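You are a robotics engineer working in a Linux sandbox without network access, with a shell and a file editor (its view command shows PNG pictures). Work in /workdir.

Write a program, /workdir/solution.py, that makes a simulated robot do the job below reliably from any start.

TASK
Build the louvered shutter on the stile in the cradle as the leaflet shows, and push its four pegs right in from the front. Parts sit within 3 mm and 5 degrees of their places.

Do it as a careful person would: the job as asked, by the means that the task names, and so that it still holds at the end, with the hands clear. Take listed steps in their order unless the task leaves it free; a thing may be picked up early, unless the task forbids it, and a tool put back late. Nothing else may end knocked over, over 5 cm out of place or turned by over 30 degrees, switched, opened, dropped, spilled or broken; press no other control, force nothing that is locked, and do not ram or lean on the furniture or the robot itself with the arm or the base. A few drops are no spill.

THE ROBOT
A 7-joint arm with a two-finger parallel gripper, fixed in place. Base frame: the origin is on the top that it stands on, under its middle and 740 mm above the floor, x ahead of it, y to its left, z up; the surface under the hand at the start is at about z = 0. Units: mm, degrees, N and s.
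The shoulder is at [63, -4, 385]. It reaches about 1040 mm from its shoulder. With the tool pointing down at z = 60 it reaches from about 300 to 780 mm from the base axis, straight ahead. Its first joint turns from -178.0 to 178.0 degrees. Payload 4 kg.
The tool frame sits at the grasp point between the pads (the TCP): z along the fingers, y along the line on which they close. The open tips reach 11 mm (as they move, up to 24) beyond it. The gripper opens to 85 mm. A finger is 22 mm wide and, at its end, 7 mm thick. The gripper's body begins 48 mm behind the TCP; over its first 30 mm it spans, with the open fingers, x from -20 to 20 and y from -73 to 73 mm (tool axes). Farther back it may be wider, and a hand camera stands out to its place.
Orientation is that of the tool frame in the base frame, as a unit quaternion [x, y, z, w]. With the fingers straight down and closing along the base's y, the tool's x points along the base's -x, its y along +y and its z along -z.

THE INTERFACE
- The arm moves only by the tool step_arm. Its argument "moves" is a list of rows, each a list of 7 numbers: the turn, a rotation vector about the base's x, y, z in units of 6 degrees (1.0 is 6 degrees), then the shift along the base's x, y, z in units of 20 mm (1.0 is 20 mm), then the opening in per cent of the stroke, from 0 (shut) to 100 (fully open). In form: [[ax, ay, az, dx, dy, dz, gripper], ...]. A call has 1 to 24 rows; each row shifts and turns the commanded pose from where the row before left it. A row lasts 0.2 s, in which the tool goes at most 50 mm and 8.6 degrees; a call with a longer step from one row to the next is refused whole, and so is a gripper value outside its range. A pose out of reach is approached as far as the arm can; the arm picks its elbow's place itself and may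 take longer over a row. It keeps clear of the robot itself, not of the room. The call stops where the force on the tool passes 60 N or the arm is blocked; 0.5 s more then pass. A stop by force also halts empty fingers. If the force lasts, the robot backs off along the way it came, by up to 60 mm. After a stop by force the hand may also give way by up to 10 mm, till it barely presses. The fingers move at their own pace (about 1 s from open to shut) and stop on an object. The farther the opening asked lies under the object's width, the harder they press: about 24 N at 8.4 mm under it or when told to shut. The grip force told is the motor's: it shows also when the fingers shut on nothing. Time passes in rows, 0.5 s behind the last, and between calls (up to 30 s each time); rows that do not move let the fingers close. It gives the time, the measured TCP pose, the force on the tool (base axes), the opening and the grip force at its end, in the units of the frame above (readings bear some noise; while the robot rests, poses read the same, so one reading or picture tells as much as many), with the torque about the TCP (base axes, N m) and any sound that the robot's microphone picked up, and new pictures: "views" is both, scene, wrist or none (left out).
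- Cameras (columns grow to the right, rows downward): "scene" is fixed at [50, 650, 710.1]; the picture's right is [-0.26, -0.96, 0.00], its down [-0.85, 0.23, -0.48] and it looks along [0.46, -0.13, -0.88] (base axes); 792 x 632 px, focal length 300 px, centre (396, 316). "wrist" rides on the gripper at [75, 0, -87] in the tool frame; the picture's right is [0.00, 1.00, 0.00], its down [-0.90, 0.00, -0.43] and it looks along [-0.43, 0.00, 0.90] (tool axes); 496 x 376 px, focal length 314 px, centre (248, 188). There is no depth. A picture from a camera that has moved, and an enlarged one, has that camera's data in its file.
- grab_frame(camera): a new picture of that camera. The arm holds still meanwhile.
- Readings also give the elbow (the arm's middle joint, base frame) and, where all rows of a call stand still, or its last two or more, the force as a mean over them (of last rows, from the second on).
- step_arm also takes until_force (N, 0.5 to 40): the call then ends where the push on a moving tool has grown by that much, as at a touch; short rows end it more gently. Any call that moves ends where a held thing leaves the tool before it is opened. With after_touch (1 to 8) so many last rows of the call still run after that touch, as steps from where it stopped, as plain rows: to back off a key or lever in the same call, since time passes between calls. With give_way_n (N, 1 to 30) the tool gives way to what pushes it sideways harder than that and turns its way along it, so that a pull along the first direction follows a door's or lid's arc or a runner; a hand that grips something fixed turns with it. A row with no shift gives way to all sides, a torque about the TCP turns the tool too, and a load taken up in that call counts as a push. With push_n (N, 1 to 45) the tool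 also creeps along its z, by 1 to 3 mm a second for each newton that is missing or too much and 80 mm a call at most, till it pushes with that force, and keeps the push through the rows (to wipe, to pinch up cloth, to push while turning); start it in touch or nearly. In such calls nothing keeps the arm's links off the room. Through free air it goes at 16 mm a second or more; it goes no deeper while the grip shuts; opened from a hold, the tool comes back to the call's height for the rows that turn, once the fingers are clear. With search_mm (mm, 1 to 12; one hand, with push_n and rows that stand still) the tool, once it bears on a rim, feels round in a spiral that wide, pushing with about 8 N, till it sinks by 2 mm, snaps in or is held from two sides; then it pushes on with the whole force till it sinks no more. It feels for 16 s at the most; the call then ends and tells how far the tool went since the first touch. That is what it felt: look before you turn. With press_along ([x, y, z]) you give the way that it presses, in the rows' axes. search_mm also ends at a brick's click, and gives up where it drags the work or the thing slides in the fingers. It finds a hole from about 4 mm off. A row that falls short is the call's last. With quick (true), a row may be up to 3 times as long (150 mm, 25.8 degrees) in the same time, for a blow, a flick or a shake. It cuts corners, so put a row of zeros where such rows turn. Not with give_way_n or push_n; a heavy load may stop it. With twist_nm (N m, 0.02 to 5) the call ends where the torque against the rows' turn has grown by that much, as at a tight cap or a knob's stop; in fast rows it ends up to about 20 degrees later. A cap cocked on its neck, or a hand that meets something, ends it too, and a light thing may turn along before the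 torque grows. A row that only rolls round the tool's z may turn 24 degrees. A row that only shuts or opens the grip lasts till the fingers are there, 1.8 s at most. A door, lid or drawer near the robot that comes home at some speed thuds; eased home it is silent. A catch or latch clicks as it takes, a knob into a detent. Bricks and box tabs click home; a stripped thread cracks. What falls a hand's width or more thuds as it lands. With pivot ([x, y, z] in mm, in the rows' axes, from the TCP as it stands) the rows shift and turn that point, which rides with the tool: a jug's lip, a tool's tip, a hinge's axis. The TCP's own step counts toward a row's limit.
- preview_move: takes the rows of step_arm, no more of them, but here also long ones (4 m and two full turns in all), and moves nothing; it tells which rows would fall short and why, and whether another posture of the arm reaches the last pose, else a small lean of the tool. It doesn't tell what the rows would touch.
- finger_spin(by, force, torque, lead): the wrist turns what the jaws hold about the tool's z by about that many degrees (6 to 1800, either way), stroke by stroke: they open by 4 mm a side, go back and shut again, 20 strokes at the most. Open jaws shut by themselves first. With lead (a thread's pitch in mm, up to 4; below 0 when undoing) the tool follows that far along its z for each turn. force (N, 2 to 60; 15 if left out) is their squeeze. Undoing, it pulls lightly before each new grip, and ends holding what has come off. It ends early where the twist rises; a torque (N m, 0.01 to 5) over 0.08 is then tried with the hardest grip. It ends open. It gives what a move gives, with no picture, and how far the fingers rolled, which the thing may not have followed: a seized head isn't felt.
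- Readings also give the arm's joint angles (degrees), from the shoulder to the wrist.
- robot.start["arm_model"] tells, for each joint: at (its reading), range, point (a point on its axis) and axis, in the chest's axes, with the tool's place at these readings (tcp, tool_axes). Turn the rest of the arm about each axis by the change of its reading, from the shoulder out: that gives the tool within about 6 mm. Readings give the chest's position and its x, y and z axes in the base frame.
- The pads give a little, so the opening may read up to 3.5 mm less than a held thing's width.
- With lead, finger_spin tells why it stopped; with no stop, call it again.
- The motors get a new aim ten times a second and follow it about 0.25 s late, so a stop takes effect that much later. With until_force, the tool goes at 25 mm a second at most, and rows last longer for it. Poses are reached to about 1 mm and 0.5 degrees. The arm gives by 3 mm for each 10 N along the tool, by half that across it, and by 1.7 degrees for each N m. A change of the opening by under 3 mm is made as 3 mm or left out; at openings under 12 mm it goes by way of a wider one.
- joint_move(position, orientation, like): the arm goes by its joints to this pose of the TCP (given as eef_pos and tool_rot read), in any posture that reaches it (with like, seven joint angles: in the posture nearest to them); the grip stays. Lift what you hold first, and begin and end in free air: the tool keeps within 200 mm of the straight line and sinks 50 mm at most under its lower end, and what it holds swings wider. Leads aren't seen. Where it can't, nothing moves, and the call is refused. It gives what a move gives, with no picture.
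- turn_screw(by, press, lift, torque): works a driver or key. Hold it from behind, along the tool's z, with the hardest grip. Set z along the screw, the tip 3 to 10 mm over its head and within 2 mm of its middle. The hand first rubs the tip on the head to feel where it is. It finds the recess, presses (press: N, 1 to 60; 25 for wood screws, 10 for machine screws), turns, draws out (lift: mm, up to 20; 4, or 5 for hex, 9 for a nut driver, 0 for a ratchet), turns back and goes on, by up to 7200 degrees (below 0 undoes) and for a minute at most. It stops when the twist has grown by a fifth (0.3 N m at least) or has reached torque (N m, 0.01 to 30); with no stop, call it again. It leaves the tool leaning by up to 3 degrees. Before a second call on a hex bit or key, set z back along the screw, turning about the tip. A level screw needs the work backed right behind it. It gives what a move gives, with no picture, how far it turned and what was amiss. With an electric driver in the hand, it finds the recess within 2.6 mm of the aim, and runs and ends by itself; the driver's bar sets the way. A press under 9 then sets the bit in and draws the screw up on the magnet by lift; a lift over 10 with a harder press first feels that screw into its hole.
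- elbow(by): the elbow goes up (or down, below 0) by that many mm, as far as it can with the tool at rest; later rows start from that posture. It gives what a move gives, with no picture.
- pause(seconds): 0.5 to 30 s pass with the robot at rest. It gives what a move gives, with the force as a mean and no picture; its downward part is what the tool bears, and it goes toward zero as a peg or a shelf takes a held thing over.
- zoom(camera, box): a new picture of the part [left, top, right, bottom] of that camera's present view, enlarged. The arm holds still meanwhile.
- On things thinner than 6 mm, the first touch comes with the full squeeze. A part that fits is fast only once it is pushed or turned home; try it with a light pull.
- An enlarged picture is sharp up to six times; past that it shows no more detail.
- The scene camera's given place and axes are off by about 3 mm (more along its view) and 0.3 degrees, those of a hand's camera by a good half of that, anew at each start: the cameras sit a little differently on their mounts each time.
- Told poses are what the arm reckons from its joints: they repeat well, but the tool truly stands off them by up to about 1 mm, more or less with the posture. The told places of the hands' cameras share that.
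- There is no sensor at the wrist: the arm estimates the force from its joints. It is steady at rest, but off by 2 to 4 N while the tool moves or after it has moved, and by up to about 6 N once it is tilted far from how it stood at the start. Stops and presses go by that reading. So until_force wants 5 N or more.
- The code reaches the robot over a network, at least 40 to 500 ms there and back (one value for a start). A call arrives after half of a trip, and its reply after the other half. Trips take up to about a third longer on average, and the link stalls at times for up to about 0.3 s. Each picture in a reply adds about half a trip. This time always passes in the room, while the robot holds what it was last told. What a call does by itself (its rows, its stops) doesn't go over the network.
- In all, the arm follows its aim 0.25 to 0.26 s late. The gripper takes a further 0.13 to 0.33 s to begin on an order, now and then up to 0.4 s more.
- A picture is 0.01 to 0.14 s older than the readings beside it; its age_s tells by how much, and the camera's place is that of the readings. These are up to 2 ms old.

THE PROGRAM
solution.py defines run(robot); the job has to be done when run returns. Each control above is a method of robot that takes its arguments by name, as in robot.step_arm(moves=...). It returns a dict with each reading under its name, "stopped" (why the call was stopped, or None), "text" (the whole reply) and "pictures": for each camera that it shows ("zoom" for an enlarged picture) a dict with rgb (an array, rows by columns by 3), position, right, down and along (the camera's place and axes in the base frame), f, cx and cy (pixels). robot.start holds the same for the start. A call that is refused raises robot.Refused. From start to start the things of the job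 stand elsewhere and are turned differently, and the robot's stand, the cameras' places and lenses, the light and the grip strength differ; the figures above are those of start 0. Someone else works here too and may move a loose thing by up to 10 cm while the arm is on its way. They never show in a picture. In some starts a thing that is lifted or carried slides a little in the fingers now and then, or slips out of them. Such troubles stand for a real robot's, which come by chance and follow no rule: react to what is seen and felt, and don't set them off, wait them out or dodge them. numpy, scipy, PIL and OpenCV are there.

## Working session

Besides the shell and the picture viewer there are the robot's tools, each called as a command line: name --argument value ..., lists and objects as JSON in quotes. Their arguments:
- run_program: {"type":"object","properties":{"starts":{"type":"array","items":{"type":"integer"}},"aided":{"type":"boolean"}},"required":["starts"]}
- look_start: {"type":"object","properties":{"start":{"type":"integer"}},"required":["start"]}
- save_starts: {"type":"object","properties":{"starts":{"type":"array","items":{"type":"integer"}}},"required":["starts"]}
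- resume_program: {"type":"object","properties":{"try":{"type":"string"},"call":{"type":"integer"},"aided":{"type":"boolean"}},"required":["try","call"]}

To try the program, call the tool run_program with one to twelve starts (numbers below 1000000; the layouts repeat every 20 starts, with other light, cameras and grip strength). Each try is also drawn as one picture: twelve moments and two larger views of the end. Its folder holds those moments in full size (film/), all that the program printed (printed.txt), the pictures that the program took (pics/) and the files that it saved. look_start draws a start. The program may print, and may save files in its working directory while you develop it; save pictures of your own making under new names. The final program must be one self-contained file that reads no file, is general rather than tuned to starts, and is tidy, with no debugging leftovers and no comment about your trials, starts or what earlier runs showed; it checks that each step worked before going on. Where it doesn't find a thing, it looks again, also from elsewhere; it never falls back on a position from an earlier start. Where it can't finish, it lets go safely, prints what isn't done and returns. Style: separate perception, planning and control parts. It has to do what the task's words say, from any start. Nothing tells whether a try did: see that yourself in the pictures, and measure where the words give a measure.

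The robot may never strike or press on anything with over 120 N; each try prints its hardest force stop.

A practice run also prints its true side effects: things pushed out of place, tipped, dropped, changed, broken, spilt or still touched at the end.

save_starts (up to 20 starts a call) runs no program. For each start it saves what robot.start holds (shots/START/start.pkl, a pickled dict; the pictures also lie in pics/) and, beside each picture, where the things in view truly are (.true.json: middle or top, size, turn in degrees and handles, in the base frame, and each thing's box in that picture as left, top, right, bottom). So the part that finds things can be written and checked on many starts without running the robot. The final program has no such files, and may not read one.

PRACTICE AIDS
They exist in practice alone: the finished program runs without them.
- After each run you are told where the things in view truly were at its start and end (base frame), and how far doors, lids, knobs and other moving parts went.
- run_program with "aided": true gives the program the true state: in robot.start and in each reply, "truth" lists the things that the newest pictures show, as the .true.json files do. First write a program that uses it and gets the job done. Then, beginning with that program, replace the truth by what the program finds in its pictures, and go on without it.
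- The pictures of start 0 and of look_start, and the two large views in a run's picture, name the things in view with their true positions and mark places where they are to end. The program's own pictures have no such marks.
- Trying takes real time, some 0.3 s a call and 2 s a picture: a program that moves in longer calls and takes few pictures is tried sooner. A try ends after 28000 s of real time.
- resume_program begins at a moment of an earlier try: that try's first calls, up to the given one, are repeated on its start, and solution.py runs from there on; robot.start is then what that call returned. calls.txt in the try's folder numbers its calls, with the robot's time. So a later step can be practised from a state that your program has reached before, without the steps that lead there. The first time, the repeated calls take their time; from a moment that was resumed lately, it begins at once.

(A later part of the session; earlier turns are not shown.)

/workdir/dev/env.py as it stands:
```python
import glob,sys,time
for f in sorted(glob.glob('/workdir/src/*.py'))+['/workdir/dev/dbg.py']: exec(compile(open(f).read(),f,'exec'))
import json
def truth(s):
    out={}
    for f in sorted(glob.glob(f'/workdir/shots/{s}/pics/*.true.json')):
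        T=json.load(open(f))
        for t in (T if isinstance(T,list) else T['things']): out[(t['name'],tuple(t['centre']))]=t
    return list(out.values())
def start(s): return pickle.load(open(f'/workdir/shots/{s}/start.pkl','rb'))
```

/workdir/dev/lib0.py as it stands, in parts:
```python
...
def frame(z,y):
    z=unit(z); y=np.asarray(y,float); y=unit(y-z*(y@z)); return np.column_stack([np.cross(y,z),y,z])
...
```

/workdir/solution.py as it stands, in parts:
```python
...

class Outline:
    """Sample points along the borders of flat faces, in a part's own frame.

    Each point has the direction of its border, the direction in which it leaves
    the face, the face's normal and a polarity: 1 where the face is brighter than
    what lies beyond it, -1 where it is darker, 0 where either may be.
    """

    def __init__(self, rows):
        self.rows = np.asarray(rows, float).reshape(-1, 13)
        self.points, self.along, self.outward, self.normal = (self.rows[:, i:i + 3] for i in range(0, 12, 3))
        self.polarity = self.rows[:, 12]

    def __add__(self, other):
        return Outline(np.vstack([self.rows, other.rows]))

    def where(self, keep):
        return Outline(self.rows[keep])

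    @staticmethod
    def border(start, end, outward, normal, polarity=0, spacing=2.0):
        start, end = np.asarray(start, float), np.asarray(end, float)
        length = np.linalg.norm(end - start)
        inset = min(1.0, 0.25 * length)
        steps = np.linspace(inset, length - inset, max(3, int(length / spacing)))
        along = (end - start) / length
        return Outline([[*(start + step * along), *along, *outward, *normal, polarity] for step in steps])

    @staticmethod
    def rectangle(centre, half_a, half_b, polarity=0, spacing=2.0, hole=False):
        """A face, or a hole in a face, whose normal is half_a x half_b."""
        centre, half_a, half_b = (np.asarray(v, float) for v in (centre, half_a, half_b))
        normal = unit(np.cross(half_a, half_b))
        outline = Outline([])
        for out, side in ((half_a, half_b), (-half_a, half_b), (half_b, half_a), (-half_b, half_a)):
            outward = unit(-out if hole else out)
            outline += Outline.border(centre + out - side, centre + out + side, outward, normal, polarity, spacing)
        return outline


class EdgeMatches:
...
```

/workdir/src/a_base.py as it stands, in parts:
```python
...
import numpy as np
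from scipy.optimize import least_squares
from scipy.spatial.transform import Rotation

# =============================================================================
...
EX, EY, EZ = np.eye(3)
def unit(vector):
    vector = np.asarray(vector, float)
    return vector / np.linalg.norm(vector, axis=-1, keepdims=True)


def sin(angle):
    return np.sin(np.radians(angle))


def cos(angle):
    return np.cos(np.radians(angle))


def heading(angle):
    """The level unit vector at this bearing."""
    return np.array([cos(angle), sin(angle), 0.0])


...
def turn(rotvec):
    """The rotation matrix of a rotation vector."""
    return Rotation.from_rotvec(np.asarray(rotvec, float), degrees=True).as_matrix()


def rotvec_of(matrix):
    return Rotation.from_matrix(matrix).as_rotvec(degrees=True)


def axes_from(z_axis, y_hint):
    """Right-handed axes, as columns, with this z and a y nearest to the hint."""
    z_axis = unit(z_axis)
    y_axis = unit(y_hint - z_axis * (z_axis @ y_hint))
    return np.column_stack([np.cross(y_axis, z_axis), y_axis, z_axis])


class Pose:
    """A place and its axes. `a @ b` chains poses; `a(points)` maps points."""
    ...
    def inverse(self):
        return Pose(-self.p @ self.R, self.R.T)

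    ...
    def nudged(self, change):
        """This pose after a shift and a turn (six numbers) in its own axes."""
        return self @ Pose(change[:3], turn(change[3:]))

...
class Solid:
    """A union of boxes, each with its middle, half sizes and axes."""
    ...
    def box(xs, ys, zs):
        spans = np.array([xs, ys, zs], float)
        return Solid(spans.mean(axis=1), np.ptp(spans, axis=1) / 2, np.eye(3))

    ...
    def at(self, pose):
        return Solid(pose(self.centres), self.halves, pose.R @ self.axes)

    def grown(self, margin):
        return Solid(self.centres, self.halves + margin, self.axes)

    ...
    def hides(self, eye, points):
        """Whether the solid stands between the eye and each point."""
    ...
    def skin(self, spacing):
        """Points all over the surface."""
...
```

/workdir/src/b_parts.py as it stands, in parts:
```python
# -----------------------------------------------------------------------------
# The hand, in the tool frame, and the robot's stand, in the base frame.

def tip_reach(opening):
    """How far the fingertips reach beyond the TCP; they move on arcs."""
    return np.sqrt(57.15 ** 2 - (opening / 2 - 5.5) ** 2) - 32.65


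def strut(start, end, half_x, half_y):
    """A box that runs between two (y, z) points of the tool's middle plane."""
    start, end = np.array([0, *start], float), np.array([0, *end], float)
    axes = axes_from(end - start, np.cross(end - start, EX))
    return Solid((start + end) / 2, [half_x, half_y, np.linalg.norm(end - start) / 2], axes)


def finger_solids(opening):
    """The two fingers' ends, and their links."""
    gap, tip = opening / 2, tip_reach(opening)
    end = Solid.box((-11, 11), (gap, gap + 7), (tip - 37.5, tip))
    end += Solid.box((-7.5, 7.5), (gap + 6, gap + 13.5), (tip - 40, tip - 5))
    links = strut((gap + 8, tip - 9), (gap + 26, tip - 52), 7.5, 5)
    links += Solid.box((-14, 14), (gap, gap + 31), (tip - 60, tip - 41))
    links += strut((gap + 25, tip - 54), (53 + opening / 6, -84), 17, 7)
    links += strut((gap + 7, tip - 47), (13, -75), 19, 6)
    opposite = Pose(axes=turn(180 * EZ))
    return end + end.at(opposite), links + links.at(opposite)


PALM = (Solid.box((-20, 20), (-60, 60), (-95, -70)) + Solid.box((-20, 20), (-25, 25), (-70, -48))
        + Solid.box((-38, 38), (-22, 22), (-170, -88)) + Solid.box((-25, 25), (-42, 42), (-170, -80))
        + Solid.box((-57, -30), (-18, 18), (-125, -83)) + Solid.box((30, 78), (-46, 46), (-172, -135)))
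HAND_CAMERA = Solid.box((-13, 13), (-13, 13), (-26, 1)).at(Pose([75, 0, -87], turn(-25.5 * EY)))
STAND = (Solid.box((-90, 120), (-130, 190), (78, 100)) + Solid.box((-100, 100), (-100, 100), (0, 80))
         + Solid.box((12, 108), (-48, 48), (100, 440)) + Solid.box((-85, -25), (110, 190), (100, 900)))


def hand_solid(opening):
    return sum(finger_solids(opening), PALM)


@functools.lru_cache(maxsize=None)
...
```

```bash
cd /workdir; python3 - <<'EOF'
s=open('src/a_base.py').read()
s=s.replace("from scipy.optimize import least_squares\n","from scipy.optimize import least_squares\nfrom scipy.spatial import ConvexHull\n")
s+='''class Outline:
    """Sample points along the edges of a part that can show in a picture, in its own frame.

    Each point has its edge's direction, the way out of the part, and the normals of the
    two faces that meet there. It shows where the first face is seen and the second is not.
    """

    def __init__(self, rows=()):
        self.rows = np.reshape(rows, (-1, 16))
        self.points, self.along, self.outward, self.seen, self.unseen = np.split(self.rows[:, :15], 5, axis=1)
        self.rim = self.rows[:, 15] > 0

    def __add__(self, other):
        return Outline(np.vstack([self.rows, other.rows]))

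    def where(self, keep):
        return Outline(self.rows[keep])

    @staticmethod
    def edge(start, end, outward, seen, unseen, rim=False):
        length = np.linalg.norm(end - start)
        along = (end - start) / length
        steps = np.linspace(1.0, length - 1.0, int(np.clip(length / 1.5, 3, 12 + length / 5)))
        return Outline([[*(start + step * along), *along, *outward, *seen, *unseen, rim] for step in steps])

    @staticmethod
    def bar(*sections, bevel=0.0):
        """The silhouette of a convex bar along x, from sections (x, half width, half height)."""
        corners = np.array([[x, y * (width - a), z * (height - b)] for x, width, height in sections
                            for y in (-1, 1) for z in (-1, 1) for a, b in {(bevel, 0), (0, bevel)}], float)
        hull, outline = ConvexHull(corners), Outline()
        for face, neighbours in enumerate(hull.neighbors):
            for other in neighbours:
                seen, unseen = hull.equations[[face, other], :3]
                start, end = corners[np.intersect1d(hull.simplices[face], hull.simplices[other])]
                if seen @ unseen < 0.999 and np.linalg.norm(end - start) > 3:
                    outline += Outline.edge(start, end, unit(seen + unseen), seen, unseen)
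        return outline

    @staticmethod
    def hole(centre, half_a, half_b):
        """The rim of a rectangular hole in a face whose normal is half_a x half_b."""
        normal, outline = unit(np.cross(half_a, half_b)), Outline()
        for out, side in ((half_a, half_b), (-half_a, half_b), (half_b, half_a), (-half_b, half_a)):
            outline += Outline.edge(centre + out - side, centre + out + side, unit(-out), normal, -normal, True)
        return outline


'''
open('src/a_base.py','w').write(s)
s=open('src/b_parts.py').read()
s=s[:s.index('# -----------------------------------------------------------------------------\n# The parts.')]
s+='''# -----------------------------------------------------------------------------
# The parts. Each has its origin in its middle (a peg: in the middle of its head),
# x along it (a peg: toward its tip), and z up as it lies on the table.

SLOT_X, SLOT_ANGLE, SLOT_DEPTH = (np.arange(10) - 4.5) * 29.0, 35.0, 12.0
MORTISE_X, PEG_HOLE_DEPTH = np.array([-172.0, 172.0]), 17.0


class Kind:
    """A kind of part: its shape, its colour, and the patches by which it is told from above.

    `face` and `around` are rectangles (x0, x1, y0, y1) that do and don't have its colour;
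    `level` is the height at which they are looked for, `rest` that of its origin.
    """

    def __init__(self, name, solid, outline, colour, level, rest, face, around, reversible=True):
        self.name, self.solid, self.outline, self.colour = name, solid, outline, colour
        self.level, self.rest, self.face, self.around, self.reversible = level, rest, face, around, reversible
        self.half = solid.halves[0]
        self.skin = solid.skin(8.0)


def centred(half_x, half_y, half_z):
    return Solid.box((-half_x, half_x), (-half_y, half_y), (-half_z, half_z))


def margins(x0, x1, half_y, gap=2.0, width=5.0):
    """Four strips round a rectangle."""
    return [(x0, x1, half_y + gap, half_y + gap + width), (x0, x1, -half_y - gap - width, -half_y - gap),
            (x0 - gap - width, x0 - gap, -half_y, half_y), (x1 + gap, x1 + gap + width, -half_y, half_y)]


def stile_outline(up):
    """A stile with its slots facing up (1) or down (-1)."""
    outline = Outline.bar((-195, 15, 18), (195, 15, 18), bevel=0.8)
    for x in MORTISE_X:
        for side in (-1, 1):
            centre = np.array([x, 15 * side, up * (18 - PEG_HOLE_DEPTH)])
            outline += Outline.hole(centre, 3.6 * side * EZ, 3.6 * EX)
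    return outline


def slotted_face():
    outline = Outline()
    for x in SLOT_X:
        outline += Outline.hole(np.array([x, 0, 18]), 16.35 * heading(SLOT_ANGLE), 3.3 * heading(SLOT_ANGLE + 90))
    for x in MORTISE_X:
        outline += Outline.hole(np.array([x, 0, 18]), 14.35 * EX, 5.3 * EY)
    return outline


def slot_patches():
    """Small squares that lie within the slots and mortises."""
    spots = [x * EX + step * heading(SLOT_ANGLE) for x in SLOT_X for step in np.linspace(-13, 13, 7)]
    spots += [(x + step) * EX for x in MORTISE_X for step in np.linspace(-11, 11, 12)]
    return [(x - 1.8, x + 1.8, y - 1.8, y + 1.8) for x, y, _ in spots]


def rail_outline():
    outline = Outline.bar((-62, 22.5, 15), (62, 22.5, 15), bevel=0.8)
    outline += Outline.bar((-89, 12.5, 3.5), (-87.5, 14, 5), (87.5, 14, 5), (89, 12.5, 3.5))
    for x in (-62 - PEG_HOLE_DEPTH, 62 + PEG_HOLE_DEPTH):
        for side in (-1, 1):
            outline += Outline.hole(np.array([x, 0, 5 * side]), 3.8 * side * EX, 3.8 * EY)
    return outline


LOWER_STILE = Kind("lower stile", centred(195, 15, 18), stile_outline(1) + slotted_face(), "bright", 54, 36,
                   [(-194, 194, -14, 14)], slot_patches())
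UPPER_STILE = Kind("upper stile", centred(195, 15, 18), stile_outline(-1), "cream", 28, 18,
                   [(-193, 193, -12, 12)], margins(-195, 195, 15, gap=7))
RAIL = Kind("rail", centred(62, 22.5, 15) + centred(89, 14, 5), rail_outline(), "cream", 22, 15,
            [(-60, 60, -20, 20), (62, 86, -12, 12), (-86, -62, -12, 12)], margins(-89, 89, 22.5, gap=6))
SLAT = Kind("slat", centred(73.5, 16, 3),
            Outline.bar((-73.5, 14.5, 1.5), (-72, 16, 3), (72, 16, 3), (73.5, 14.5, 1.5)), "yellow", 15, 15,
            [(-72, 72, -15, 15)], margins(-73.5, 73.5, 16))
PEG = Kind("peg", centred(8, 8, 8) + Solid.box((0, 38), (-3.25, 3.25), (-3.25, 3.25)),
           Outline.bar((-8, 8, 8), (8, 8, 8)) + Outline.bar((0, 3.25, 3.25), (38, 3.25, 3.25)), "brown", 9, 8,
           [(-7, 7, -7, 7), (9, 37, -2.5, 2.5)],
           margins(-8, 38, 8, gap=4) + [(14, 38, 6, 11), (14, 38, -11, -6)], reversible=False)


class Part:
    """A part of some kind at a pose."""

    def __init__(self, kind, pose):
        self.kind, self.pose = kind, pose

    @property
    def solid(self):
        return self.kind.solid.at(self.pose)


'''
open('src/b_parts.py','w').write(s)
EOF
cat > src/c_view.py <<'EOF'
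# =============================================================================
# Perception
# =============================================================================

CHANNELS = np.array([[1 / 3, 1 / 3, 1 / 3], [0.8, 0.0, -0.8], [1.0, -1.0, 0.0]], np.float32)


class View:
    """A picture with its camera, corrected by the camera's measured mounting error."""

    def __init__(self, picture, mount=Pose(), hand=Solid()):
        self.rgb = np.asarray(picture["rgb"], np.float32)
        self.channels = self.rgb @ CHANNELS.T
        self.told = Pose(picture["position"], axes_from(picture["along"], np.asarray(picture["down"])))
        self.camera = self.told @ mount
        self.f = picture["f"]
        self.centre = np.array([picture["cx"], picture["cy"]])
        self.size = np.array(self.rgb.shape[1::-1])
        self.clear = self.free_of(hand.grown(1.5))

    def project(self, points, camera=None):
        local = (camera or self.camera).local(points)
        return self.centre + self.f * local[..., :2] / np.maximum(local[..., 2:], 1.0)

    def inside(self, pixels, margin=2.0):
        return np.all((pixels > margin) & (pixels < self.size - margin), axis=-1)

    def free_of(self, solid):
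        """A map of the picture that is 0 where the solid shows and 1 elsewhere."""
        free = np.ones(self.rgb.shape[:2], np.uint8)
        for corners in solid.corners():
            if self.camera.local(corners)[:, 2].min() > 5:
                cv2.fillConvexPoly(free, cv2.convexHull(self.project(corners).astype(np.int32)), 0)
        return free.astype(np.float32)

    @staticmethod
    def sample(image, pixels):
        """Values of the picture, or of a map of its size, at a 2-D array of pixels."""
        grid = np.asarray(pixels, np.float32) - 0.5
        return cv2.remap(image, grid[..., 0], grid[..., 1], cv2.INTER_LINEAR, borderMode=cv2.BORDER_REPLICATE)

    def shows(self, points, obstacles=Solid()):
        """Whether each point lies in the picture, hidden by neither the hand nor the obstacles."""
        pixels = self.project(points)
        clear = self.sample(self.clear, pixels[None])[0] > 0.99
        return self.inside(pixels, 3) & clear & ~obstacles.grown(-0.9).hides(self.camera.p, points)


class EdgeMatches:
    """Where the edges of a part, expected at a pose, really lie in a view.

    `lighter` says that the part is lighter than what lies behind it; holes are always darker.
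    """

    MIN_CONTRAST = 4.0

    def __init__(self, view, kind, pose, reach, obstacles, lighter):
        outline = kind.outline
        sight = unit(pose.local(view.camera.p) - outline.points)
        outline = outline.where((np.sum(sight * outline.seen, axis=1) > 0.25 * outline.rim)
                                & (np.sum(sight * outline.unseen, axis=1) <= 0))
        outline = outline.where(view.shows(pose(outline.points), obstacles + kind.solid.at(pose)))
        self.view, self.outline, self.expected = view, outline, len(outline.points)
        self.found, self.across, self.scale = np.empty((0, 2)), np.empty((0, 2)), np.empty(0)
        if self.expected:
            self._search(pose, reach, outline.rim | lighter)

    def _search(self, pose, reach, darker_outside):
        view, outline = self.view, self.outline
        points = pose(outline.points)
        pixels = view.project(points)
        along = unit(view.project(points + outline.along @ pose.R.T) - pixels)
        across = along[:, ::-1] * [1, -1]
        outward = view.project(points + outline.outward @ pose.R.T) - pixels
        across *= np.where(np.sum(across * outward, axis=1) < 0, -1, 1)[:, None]
        scale = view.f / view.camera.local(points)[:, 2]
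        span = max(1.5, reach * np.median(scale))
        offsets = np.arange(-np.ceil(span) - 2, np.ceil(span) + 2.1, 0.5)
        line = pixels[:, None] + offsets[None, :, None] * across[:, None]
        width = np.clip(0.6 * np.median(scale), 0.7, 4.0)
        profile = np.mean([view.sample(view.channels, line + k * width * along[:, None])
                           for k in (-1, -0.5, 0, 0.5, 1)], axis=0)
        slope = cv2.GaussianBlur(np.gradient(profile, 0.5, axis=1), (7, 1), 1.2)
        strength = np.linalg.norm(slope, axis=2)
        usable = (slope[..., 0] * darker_outside[:, None] <= 0) & view.inside(line, 1)
        score = np.where(usable & (view.sample(view.clear, line) > 0.5), strength, 0.0)
        peaks = np.zeros_like(score, bool)
        peaks[:, 2:-2] = (strength[:, 2:-2] >= strength[:, 1:-3]) & (strength[:, 2:-2] > strength[:, 3:-1])
        merit = np.where(peaks, np.sqrt(score) * np.exp(-0.5 * (offsets / span) ** 2), 0.0)
        best = np.clip(merit.argmax(axis=1), 1, len(offsets) - 2)
        rows = np.arange(len(best))
        before, top, after = (strength[rows, best + k] for k in (-1, 0, 1))
        shift = np.clip(0.5 * (before - after) / np.minimum(before - 2 * top + after, -1e-6), -1, 1)
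        good = (merit[rows, best] > 0) & (top > self.MIN_CONTRAST)
        self.found = (pixels + (offsets[best] + 0.5 * shift)[:, None] * across)[good]
        self.outline, self.across, self.scale = outline.where(good), across[good], scale[good]

    def misses(self, pose, camera=None):
        """How far, in pixels, each edge point at this pose lies from its match."""
        pixels = self.view.project(pose(self.outline.points), camera)
        return np.sum((pixels - self.found) * self.across, axis=1)


def robust(misses, worth=60):
    """Residuals that discount outliers and together count as no more than `worth` readings."""
    return np.sign(misses) * np.sqrt(np.log1p(misses ** 2) * min(1.0, worth / len(misses)))


class Fit:
    """A part's pose, refined from a guess until its outline lies on the pictures' edges.

    `freedom` gives, for the part's three shifts and three turns, how far the guess may be
    off; zero holds that coordinate. `support` is the share of the visible outline that
    ends up on an edge, and `count` the number of points that do.
    """

    def __init__(self, views, kind, guess, freedom, reaches=(4.0, 2.0, 0.8), obstacles=Solid(), lighter=False):
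        freedom = np.asarray(freedom, float)
        free, change = freedom > 0, np.zeros(6)
        self.pose, self.support, self.count = guess, 0.0, 0
        for reach in reaches:
            self.matches = [EdgeMatches(view, kind, self.pose, reach, obstacles, lighter) for view in views]
            if sum(len(m.found) for m in self.matches) < 8:
                return
            noise = np.concatenate([np.maximum(0.4, 0.15 * reach * m.scale) for m in self.matches])

            def residuals(values):
                change[free] = values
                pose = guess.nudged(change)
                misses = np.concatenate([m.misses(pose) for m in self.matches])
                return np.concatenate([robust(misses / noise), values / freedom[free]])

            change[free] = least_squares(residuals, change[free], x_scale=freedom[free], max_nfev=20, ftol=1e-4).x
            self.pose = guess.nudged(change)
        self.close = [np.abs(m.misses(self.pose)) < np.maximum(0.9, 0.3 * m.scale) for m in self.matches]
        self.count = int(sum(close.sum() for close in self.close))
        self.support = self.count / max(1, sum(m.expected for m in self.matches))


def calibrate(views, stile):
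    """The hand camera's mounting error and the lower stile's pose, from several views of it."""
    fits = [Fit([view], LOWER_STILE, stile, (5, 5, 5, 0.5, 0.5, 1), lighter=True) for view in views]
    matches = [fit.matches[0] for fit in fits if fit.support > 0.5]
    doubt = np.array([2, 2, 2, 0.2, 0.2, 0.2, 10, 10, 0.5, 0.05, 0.05, 2])

    def residuals(values):
        mount, pose = Pose().nudged(values[:6]), stile.nudged(values[6:])
        return np.concatenate([values / doubt]
                              + [robust(m.misses(pose, m.view.told @ mount) / 1.5) for m in matches])

    values = least_squares(residuals, np.zeros(12), x_scale=doubt).x
    return Pose().nudged(values[:6]), stile.nudged(values[6:])


# -----------------------------------------------------------------------------
# Finding parts from above.

def ramp(values, low, high):
    return np.clip((values - low) / (high - low), 0, 1)


def colour_map(rgb, colour, table):
    """How well each pixel, from 0 to 1, has the named colour, judged against the table's."""
    relative = (cv2.GaussianBlur(rgb, (3, 3), 0.6) + 1) / table.astype(np.float32)
    total = relative.sum(axis=2)
    light = np.log(total / 3)
    warm, red = ((relative[..., 0] - relative[..., channel]) / total for channel in (2, 1))
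    if colour == "bright":
        return ramp(light, 0.0, 1.0)
    if colour == "cream":
        return ramp(light, 0.2, 0.5) * ramp(warm, 0.17, 0.12)
    if colour == "white":
        return ramp(light, 0.3, 0.6) * ramp(warm, 0.08, 0.05)
    if colour == "yellow":
        return ramp(light, 0.0, 0.3) * ramp(warm, 0.1, 0.17)
    if colour == "brown":
        return ramp(light, 0.65, 0.4) * ramp(red, 0.025, 0.06)
    return ramp(light, 0.4, 0.25) * ramp(warm, 0.08, 0.05)


def table_colour(view):
    """The commonest dark grey in a view of the table."""
    pixels = view.rgb[view.clear > 0]
    light = pixels.mean(axis=1)
    grey = np.ptp(pixels, axis=1) < 0.3 * light
    return np.median(pixels[grey & (light < 1.25 * np.percentile(light[grey], 30))], axis=0)


class Plan:
    """A map, seen from above, of where the views show a colour at some height."""

    def __init__(self, views, colour, table, level, centre, radius, cell, obstacles=Solid()):
        ticks = np.arange(-radius, radius, cell)
        self.cell = cell
        self.points = np.stack(np.meshgrid(centre[0] + ticks, centre[1] + ticks, [level]), axis=-1)[:, :, 0]
        total, weight = np.zeros((2, len(ticks), len(ticks)), np.float32)
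        for view in views:
            pixels = view.project(self.points)
            steep = unit(view.camera.p - self.points)[..., 2] ** 4
            share = view.inside(pixels) * view.sample(view.clear * view.free_of(obstacles), pixels) * steep
            total += share * view.sample(colour_map(view.rgb, colour, table), pixels)
            weight += share
        self.seen = (weight > 0.01).astype(np.float32)
        self.value = total / np.maximum(weight, 0.01) * self.seen

    def _kernel(self, patches, angle, size):
        ticks = (np.arange(2 * size + 1) - size) * self.cell
        x = ticks[None] * cos(angle) + ticks[:, None] * sin(angle)
        y = ticks[:, None] * cos(angle) - ticks[None] * sin(angle)
        kernel = np.zeros(x.shape, np.float32)
        for x0, x1, y0, y1 in patches:
            cover = ramp(np.minimum(np.minimum(x - x0, x1 - x), np.minimum(y - y0, y1 - y)) / self.cell, -0.5, 0.5)
            kernel += cover / cover.sum() / len(patches)
        return kernel

    def candidates(self, kind, least, most=20):
        """Poses at which the map looks like a part of this kind, best first."""
        extent = np.abs(kind.face + kind.around).max()
        size = int(1.2 * extent / self.cell) + 1
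        best, angles = np.zeros((2, *self.value.shape), np.float32)
        for angle in np.arange(0, 180 if kind.reversible else 360, np.degrees(2 * self.cell / extent)):
            face, around = self._kernel(kind.face, angle, size), self._kernel(kind.around, angle, size)
            score = cv2.filter2D(self.value - 0.5 * self.seen, -1, face - around, borderType=cv2.BORDER_CONSTANT)
            angles[score > best] = angle
            best = np.maximum(best, score)
        peaks = np.argwhere((best > least) & (best == cv2.dilate(best, np.ones((9, 9)))))
        peaks = sorted(map(tuple, peaks), key=lambda peak: -best[peak])[:most]
        return [(Pose([*self.points[peak][:2], kind.rest], turn(angles[peak] * EZ)), best[peak]) for peak in peaks]


EOF
cat > dev/dbg.py <<'EOF'
import pickle, os, time
from PIL import Image
np.set_printoptions(precision=2, suppress=True, linewidth=170)
def fit_image(fit, scale=1):
    ims=[]
    for m,c in zip(fit.matches, getattr(fit,'close',[None]*19)):
        im=cv2.resize(m.view.rgb.astype(np.uint8),None,fx=scale,fy=scale,interpolation=cv2.INTER_CUBIC)
        if len(m.found):
            px=m.view.project(fit.pose(m.outline.points))
            for i,(p,f) in enumerate(zip(px,m.found)):
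                ok=c is None or c[i]
                cv2.circle(im,tuple(np.round((f*scale-0.5)*16).astype(int)),16,(0,255,0) if ok else (255,0,0),-1,cv2.LINE_AA,4)
                if not ok: cv2.circle(im,tuple(np.round((p*scale-0.5)*16).astype(int)),12,(0,0,255),-1,cv2.LINE_AA,4)
        ims.append(im)
    return np.hstack(ims)
def draw_fit(fit, name, scale=1): Image.fromarray(fit_image(fit,scale)).save(name+'.png')
def show(v,name): Image.fromarray(v.rgb.astype(np.uint8)).save(name+'.png')
def pp(P,ref=None):
    R=P.R if ref is None else ref.R.T@P.R
    p=P.p if ref is None else ref.local(P.p)
    return f'{np.round(p,2)} rv {np.round(rotvec_of(R),2)}'
EOF
cat >> dev/env.py <<'EOF'
def load_pic(path):
    d=json.load(open(path[:-4]+'.json')); d={k:(np.array(v) if isinstance(v,list) else v) for k,v in d.items()}
    d['rgb']=np.array(Image.open(path).convert('RGB')); return d
CAM=Pose([75,0,-87],np.column_stack([EY,[-cos(25.5),0,-sin(25.5)],[-sin(25.5),0,cos(25.5)]]))
def wview(path,opening=85,mount=Pose()):
    d=load_pic(path); told=View(d).told
    return View(d,mount,hand_solid(opening).at(told@CAM.inverse()))
EOF
cat > tmp/t.py <<'EOF'
exec(open('/workdir/dev/env.py').read())
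for s in range(20):
    d=start(s); T=Pose(d['eef_pos'],Rotation.from_quat(d['tool_rot']).as_matrix()); v=View(d['pictures']['wrist'])
    if s<6: print(pp(v.told,T@CAM), v.f)
ims=[]
for s in (0,1,7,10):
    fs=sorted(glob.glob(f'runs/012_start{s}/pics/*wrist.png'))[1:]
    V=[wview(f) for f in fs]; t=time.time(); tb=table_colour(V[0]); print(s,[table_colour(v) for v in V])
    P=Plan(V[:1],'bright',tb,54,np.array([300,200]),450,2.5); C=P.candidates(LOWER_STILE,0.1,4); print('t',time.time()-t)
    for c,sc in C:
        f=Fit(V[:1],LOWER_STILE,c,(5,5,3,0,0,1.5),lighter=True); print('  ',pp(c),round(sc,2),'->',pp(f.pose),round(f.support,2))
    f=Fit(V[:1],LOWER_STILE,C[0][0],(5,5,0,0,0,1.5),lighter=True)
    t=time.time(); m,st=calibrate(V,f.pose); print('mount',pp(m),'stile',pp(st),time.time()-t)
    V=[wview(f,mount=m) for f in fs]
    for v in V:
        f=Fit([v],LOWER_STILE,st,(3,3,3,0,0,0.3),lighter=True); print('    ',pp(f.pose,st),round(f.support,2),f.count)
    im=fit_image(f); im[V[-1].clear==0]//=2; im[V[-1].clear==0]+=np.uint8([60,0,60]); ims.append(im)
Image.fromarray(np.hstack(ims)).save('tmp/o.png')
EOF
python3 tmp/t.py
```

```text
[ 0.4  -0.85 -0.07] rv [ 0.14 -0.06  0.01] 314.3
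[ 0.32 -0.4  -0.08] rv [-0.   -0.09 -0.02] 314.3
[-0.05  0.59  0.39] rv [ 0.04 -0.07  0.02] 314.3
[-0.3   0.36  0.17] rv [-0.07 -0.05 -0.11] 314.3
[-0.5  -0.76  0.13] rv [0.03 0.07 0.06] 314.3
[-0.9  -0.67  0.01] rv [ 0.03 -0.02 -0.02] 314.3
0 [array([97., 97., 91.], dtype=float32), array([93., 93., 87.], dtype=float32), array([94., 94., 88.], dtype=float32), array([ 99., 100.,  94.], dtype=float32), array([81., 81., 76.], dtype=float32), array([68., 68., 65.], dtype=float32), array([85., 85., 80.], dtype=float32)]
t 2.8660571575164795
   [262.5 210.   36. ] rv [ 0.    0.   90.08] 0.58 -> [261.8  209.65  35.38] rv [ 0.    0.   90.21] 0.88
   [262.5 180.   36. ] rv [ 0.    0.   90.08] 0.37 -> [261.85 180.59  35.28] rv [ 0.    0.   90.15] 0.65
   [262.5 237.5  36. ] rv [ 0.    0.   90.08] 0.35 -> [261.53 238.67  34.75] rv [ 0.   0.  90.2] 0.65
   [262.5 267.5  36. ] rv [ 0.    0.   90.08] 0.33 -> [261.46 267.75  34.93] rv [ 0.    0.   90.17] 0.62
mount [ 0.8  -0.22  0.27] rv [ 0.09 -0.1   0.07] stile [263.21 210.22  36.01] rv [ 0.01  0.   90.06] 0.15143966674804688
     [ 0.29  0.56 -1.05] rv [ 0.   -0.    0.11] 0.88 718
     [ 1.24  0.78 -1.67] rv [-0.    0.    0.08] 0.48 36
     [ 0.05  0.15 -1.  ] rv [-0.   -0.    0.07] 0.91 694
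     [-2.31  0.78 -3.74] rv [-0.   0.  -0.1] 0.71 84
     [-0.   -0.02  0.04] rv [-0.    0.    0.02] 0.91 683
     [-0.04 -0.1  -0.71] rv [-0. -0.  0.] 0.86 545
     [-0.06 -0.05 -0.34] rv [-0.   -0.    0.01] 0.85 545
1 [array([80., 81., 80.], dtype=float32), array([77., 78., 78.], dtype=float32), array([76., 77., 77.], dtype=float32), array([86., 88., 88.], dtype=float32), array([74., 75., 75.], dtype=float32), array([75., 76., 76.], dtype=float32), array([75., 76., 76.], dtype=float32)]
t 2.9039242267608643
   [332.5  32.5  36. ] rv [ 0.   0.  44.3] 0.52 -> [331.33  31.91  35.38] rv [ 0.    0.   44.83] 0.88
   [352.5  52.5  36. ] rv [ 0.   0.  44.3] 0.4 -> [351.9   52.23  35.07] rv [ 0.    0.   44.82] 0.66
   [372.5  72.5  36. ] rv [ 0.   0.  44.3] 0.4 -> [372.32  72.4   34.29] rv [ 0.    0.   44.86] 0.59
   [310.  10.  36.] rv [ 0.   0.  44.3] 0.39 -> [310.7   11.4   35.29] rv [ 0.    0.   44.84] 0.74
mount [ 0.9  -0.71 -0.44] rv [ 0.17  0.04 -0.19] stile [334.57  32.07  35.96] rv [ 0. -0. 45.] 0.19364166259765625
     [-0.28 -0.15 -0.67] rv [-0. -0.  0.] 0.88 618
     [ 2.21 -0.1  -1.12] rv [ 0.   -0.   -0.03] 0.47 37
     [ 0.7   0.5  -1.16] rv [-0.  0.  0.] 0.9 707
     [-1.53 -0.05 -2.65] rv [0.  0.  0.2] 0.8 125
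     [ 0.    0.08 -0.32] rv [-0.    0.    0.01] 0.88 619
     [-0.05 -0.07 -0.23] rv [-0.    0.   -0.04] 0.92 585
     [-0.06 -0.06 -0.24] rv [-0.    0.   -0.04] 0.92 590
7 [array([74., 74., 71.], dtype=float32), array([81., 81., 78.], dtype=float32), array([71., 71., 68.], dtype=float32), array([94., 94., 91.], dtype=float32), array([87., 88., 85.], dtype=float32), array([57., 58., 58.], dtype=float32), array([57., 58., 58.], dtype=float32)]
t 2.873674154281616
   [165.  212.5  36. ] rv [ 0.    0.   90.08] 0.41 -> [163.01 212.31  34.42] rv [ 0.    0.   90.06] 0.86
   [165. 125.  36.] rv [ 0.    0.   90.08] 0.27 -> [163.16 125.47  34.75] rv [ 0.    0.   89.99] 0.73
   [165.  182.5  36. ] rv [ 0.    0.   90.08] 0.27 -> [163.66 183.54  35.66] rv [ 0.    0.   90.03] 0.7
   [165.  152.5  36. ] rv [ 0.    0.   90.08] 0.27 -> [163.22 154.46  34.81] rv [ 0.    0.   89.99] 0.69
mount [ 1.78  0.57 -0.88] rv [ 0.08  0.01 -0.05] stile [164.5  210.45  35.92] rv [ 0.01  0.   90.17] 0.16598176956176758
     [ 0.15  0.38 -0.9 ] rv [ 0.   -0.   -0.05] 0.85 480
     [ 0.22  0.5  -0.91] rv [ 0.   -0.   -0.05] 0.84 478
     [ 0.51  0.41 -0.65] rv [ 0.   -0.    0.01] 0.91 707
     [-1.63 -0.14 -2.83] rv [-0.    0.    0.11] 0.75 110
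     [-1.36 -0.34 -2.49] rv [ 0.   -0.    0.18] 0.78 114
     [-0.1  -0.21 -0.17] rv [ 0. -0. -0.] 0.87 530
     [-0.18 -0.15 -0.12] rv [ 0.   -0.   -0.01] 0.87 529
10 [array([69., 71., 70.], dtype=float32), array([82., 84., 83.], dtype=float32), array([75., 77., 76.], dtype=float32), array([84., 86., 86.], dtype=float32), array([67., 69., 68.], dtype=float32), array([63., 65., 64.], dtype=float32), array([82., 84., 82.], dtype=float32)]
t 2.951939821243286
   [265. 260.  36.] rv [ 0.    0.   90.08] 0.63 -> [264.32 261.59  36.46] rv [ 0.    0.   90.27] 0.88
   [265. 290.  36.] rv [ 0.    0.   90.08] 0.42 -> [264.32 290.53  36.79] rv [ 0.    0.   90.28] 0.66
   [265.  232.5  36. ] rv [ 0.    0.   90.08] 0.41 -> [264.51 232.52  36.66] rv [ 0.    0.   90.25] 0.65
   [265.  202.5  36. ] rv [ 0.    0.   90.08] 0.38 -> [264.49 203.52  36.22] rv [ 0.    0.   90.23] 0.6
mount [-0.17  0.86  0.82] rv [0.03 0.11 0.2 ] stile [264.66 261.2   36.06] rv [ 0.01  0.01 90.01] 0.22216296195983887
     [-0.29  0.25 -0.66] rv [-0.    0.    0.03] 0.88 713
     [ 1.1   0.32 -0.93] rv [-0.    0.    0.05] 0.61 77
     [-0.2  -0.05 -0.97] rv [-0.   -0.    0.01] 0.91 702
     [-1.52 -0.06 -3.16] rv [-0.    0.    0.06] 0.76 102
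     [0.04 0.13 0.03] rv [-0.    0.    0.03] 0.9 680
     [-0.27 -0.23 -0.16] rv [-0.  0. -0.] 0.89 543
     [-0.   -0.06 -0.49] rv [-0.   -0.   -0.07] 0.87 541
```

View /workdir/tmp/o.png

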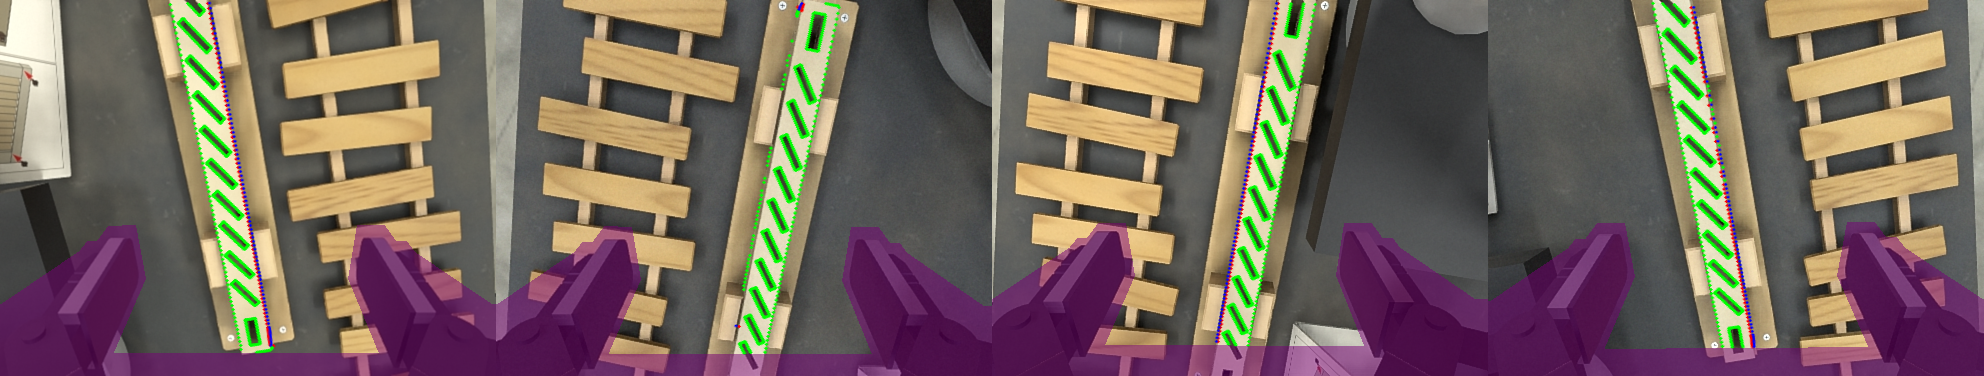

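```bash
cd /workdir; cat > tmp/t.py <<'EOF'
exec(open('/workdir/dev/env.py').read())
LOWER_STILE.outline=slotted_face()
ST={0:([263.2,210.2,36],90),1:([334.5,32,36],45),7:([164.5,210.4,36],90),10:([264.7,261.2,36],90)}
for s in (0,1,7,10):
    fs=sorted(glob.glob(f'runs/012_start{s}/pics/*wrist.png'))[1:]
    V=[wview(f) for f in fs]; stile=Pose(ST[s][0],turn(EZ*ST[s][1]))
    fits=[Fit([v],LOWER_STILE,stile,(5,5,5,0.5,0.5,1),lighter=True) for v in V]; M=[f.matches[0] for f in fits if f.support>0.5]
    for mode in ('bleed','f','k1'):
        doubt=np.array([2,2,2,0.2,0.2,0.2,10,10,0.5,0.05,0.05,2, 1,1, 0.01 if mode=='f' else 1e-6, 0.05 if mode=='k1' else 1e-6])
        def res(x):
            mount,pose=Pose().nudged(x[:6]),stile.nudged(x[6:12]); out=[x/doubt]
            for m in M:
                q=(m.view.told@mount).local(pose(m.outline.points+x[13]*m.outline.outward)); q=q[:,:2]/q[:,2:]
                px=m.view.centre+m.view.f*(1+x[14])*q*(1+x[15]*(q**2).sum(1,keepdims=True))
                out.append(robust((np.sum((px-m.found)*m.across,axis=1)+x[12])/0.4))
            return np.concatenate(out)
        r=least_squares(res,np.zeros(16),x_scale=doubt); print(s,mode,round(r.cost,1),r.x[:12],'bleed',r.x[12:14],'f,k1',r.x[14:]*100)
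EOF
python3 tmp/t.py
```

```text
0 bleed 17.7 [ 0.67 -0.37  0.59  0.07 -0.08  0.08  0.02 -0.11 -0.1   0.    0.    0.06] bleed [ 0.42 -0.01] f,k1 [-0.  0.]
0 f 17.7 [ 0.67 -0.34  0.73  0.08 -0.08  0.08  0.02 -0.11 -0.08  0.    0.    0.06] bleed [ 0.42 -0.01] f,k1 [-0.05  0.  ]
0 k1 17.2 [ 0.68 -0.37  0.36  0.08 -0.08  0.08  0.02 -0.1  -0.11  0.    0.01  0.06] bleed [ 0.42 -0.02] f,k1 [-0.    0.36]
1 bleed 22.3 [ 0.47 -0.7  -0.06  0.17  0.11 -0.21  0.13 -0.07 -0.06  0.    0.02  0.04] bleed [ 0.36 -0.05] f,k1 [0. 0.]
1 f 18.9 [ 0.33 -1.06 -1.53  0.11  0.14 -0.2   0.09 -0.06 -0.21  0.    0.03  0.04] bleed [ 0.37 -0.06] f,k1 [ 0.54 -0.  ]
1 k1 22.0 [ 0.43 -0.75 -0.22  0.16  0.11 -0.21  0.13 -0.07 -0.09  0.    0.02  0.04] bleed [ 0.36 -0.05] f,k1 [0.   0.34]
7 bleed 20.7 [ 2.39  0.87 -0.6   0.09 -0.05 -0.04  0.16  0.16 -0.17  0.   -0.06  0.13] bleed [0.2  0.06] f,k1 [0. 0.]
7 f 20.4 [ 2.53  0.57 -1.01  0.04 -0.06 -0.04  0.1   0.23 -0.19  0.   -0.05  0.12] bleed [0.2  0.06] f,k1 [ 0.14 -0.  ]
7 k1 20.7 [ 2.41  0.84 -0.61  0.08 -0.05 -0.04  0.15  0.17 -0.17  0.   -0.06  0.13] bleed [0.2  0.06] f,k1 [0.   0.03]
10 bleed 21.8 [-0.37  0.88  0.79  0.03  0.15  0.23 -0.09 -0.07  0.19  0.    0.   -0.02] bleed [0.27 0.02] f,k1 [-0.  0.]
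10 f 21.8 [-0.38  0.89  0.89  0.03  0.15  0.23 -0.09 -0.08  0.21  0.    0.   -0.02] bleed [0.27 0.02] f,k1 [-0.04  0.  ]
10 k1 21.4 [-0.28  0.87  0.69  0.03  0.13  0.23 -0.07 -0.05  0.15  0.    0.01 -0.02] bleed [0.27 0.02] f,k1 [-0.    0.14]
```

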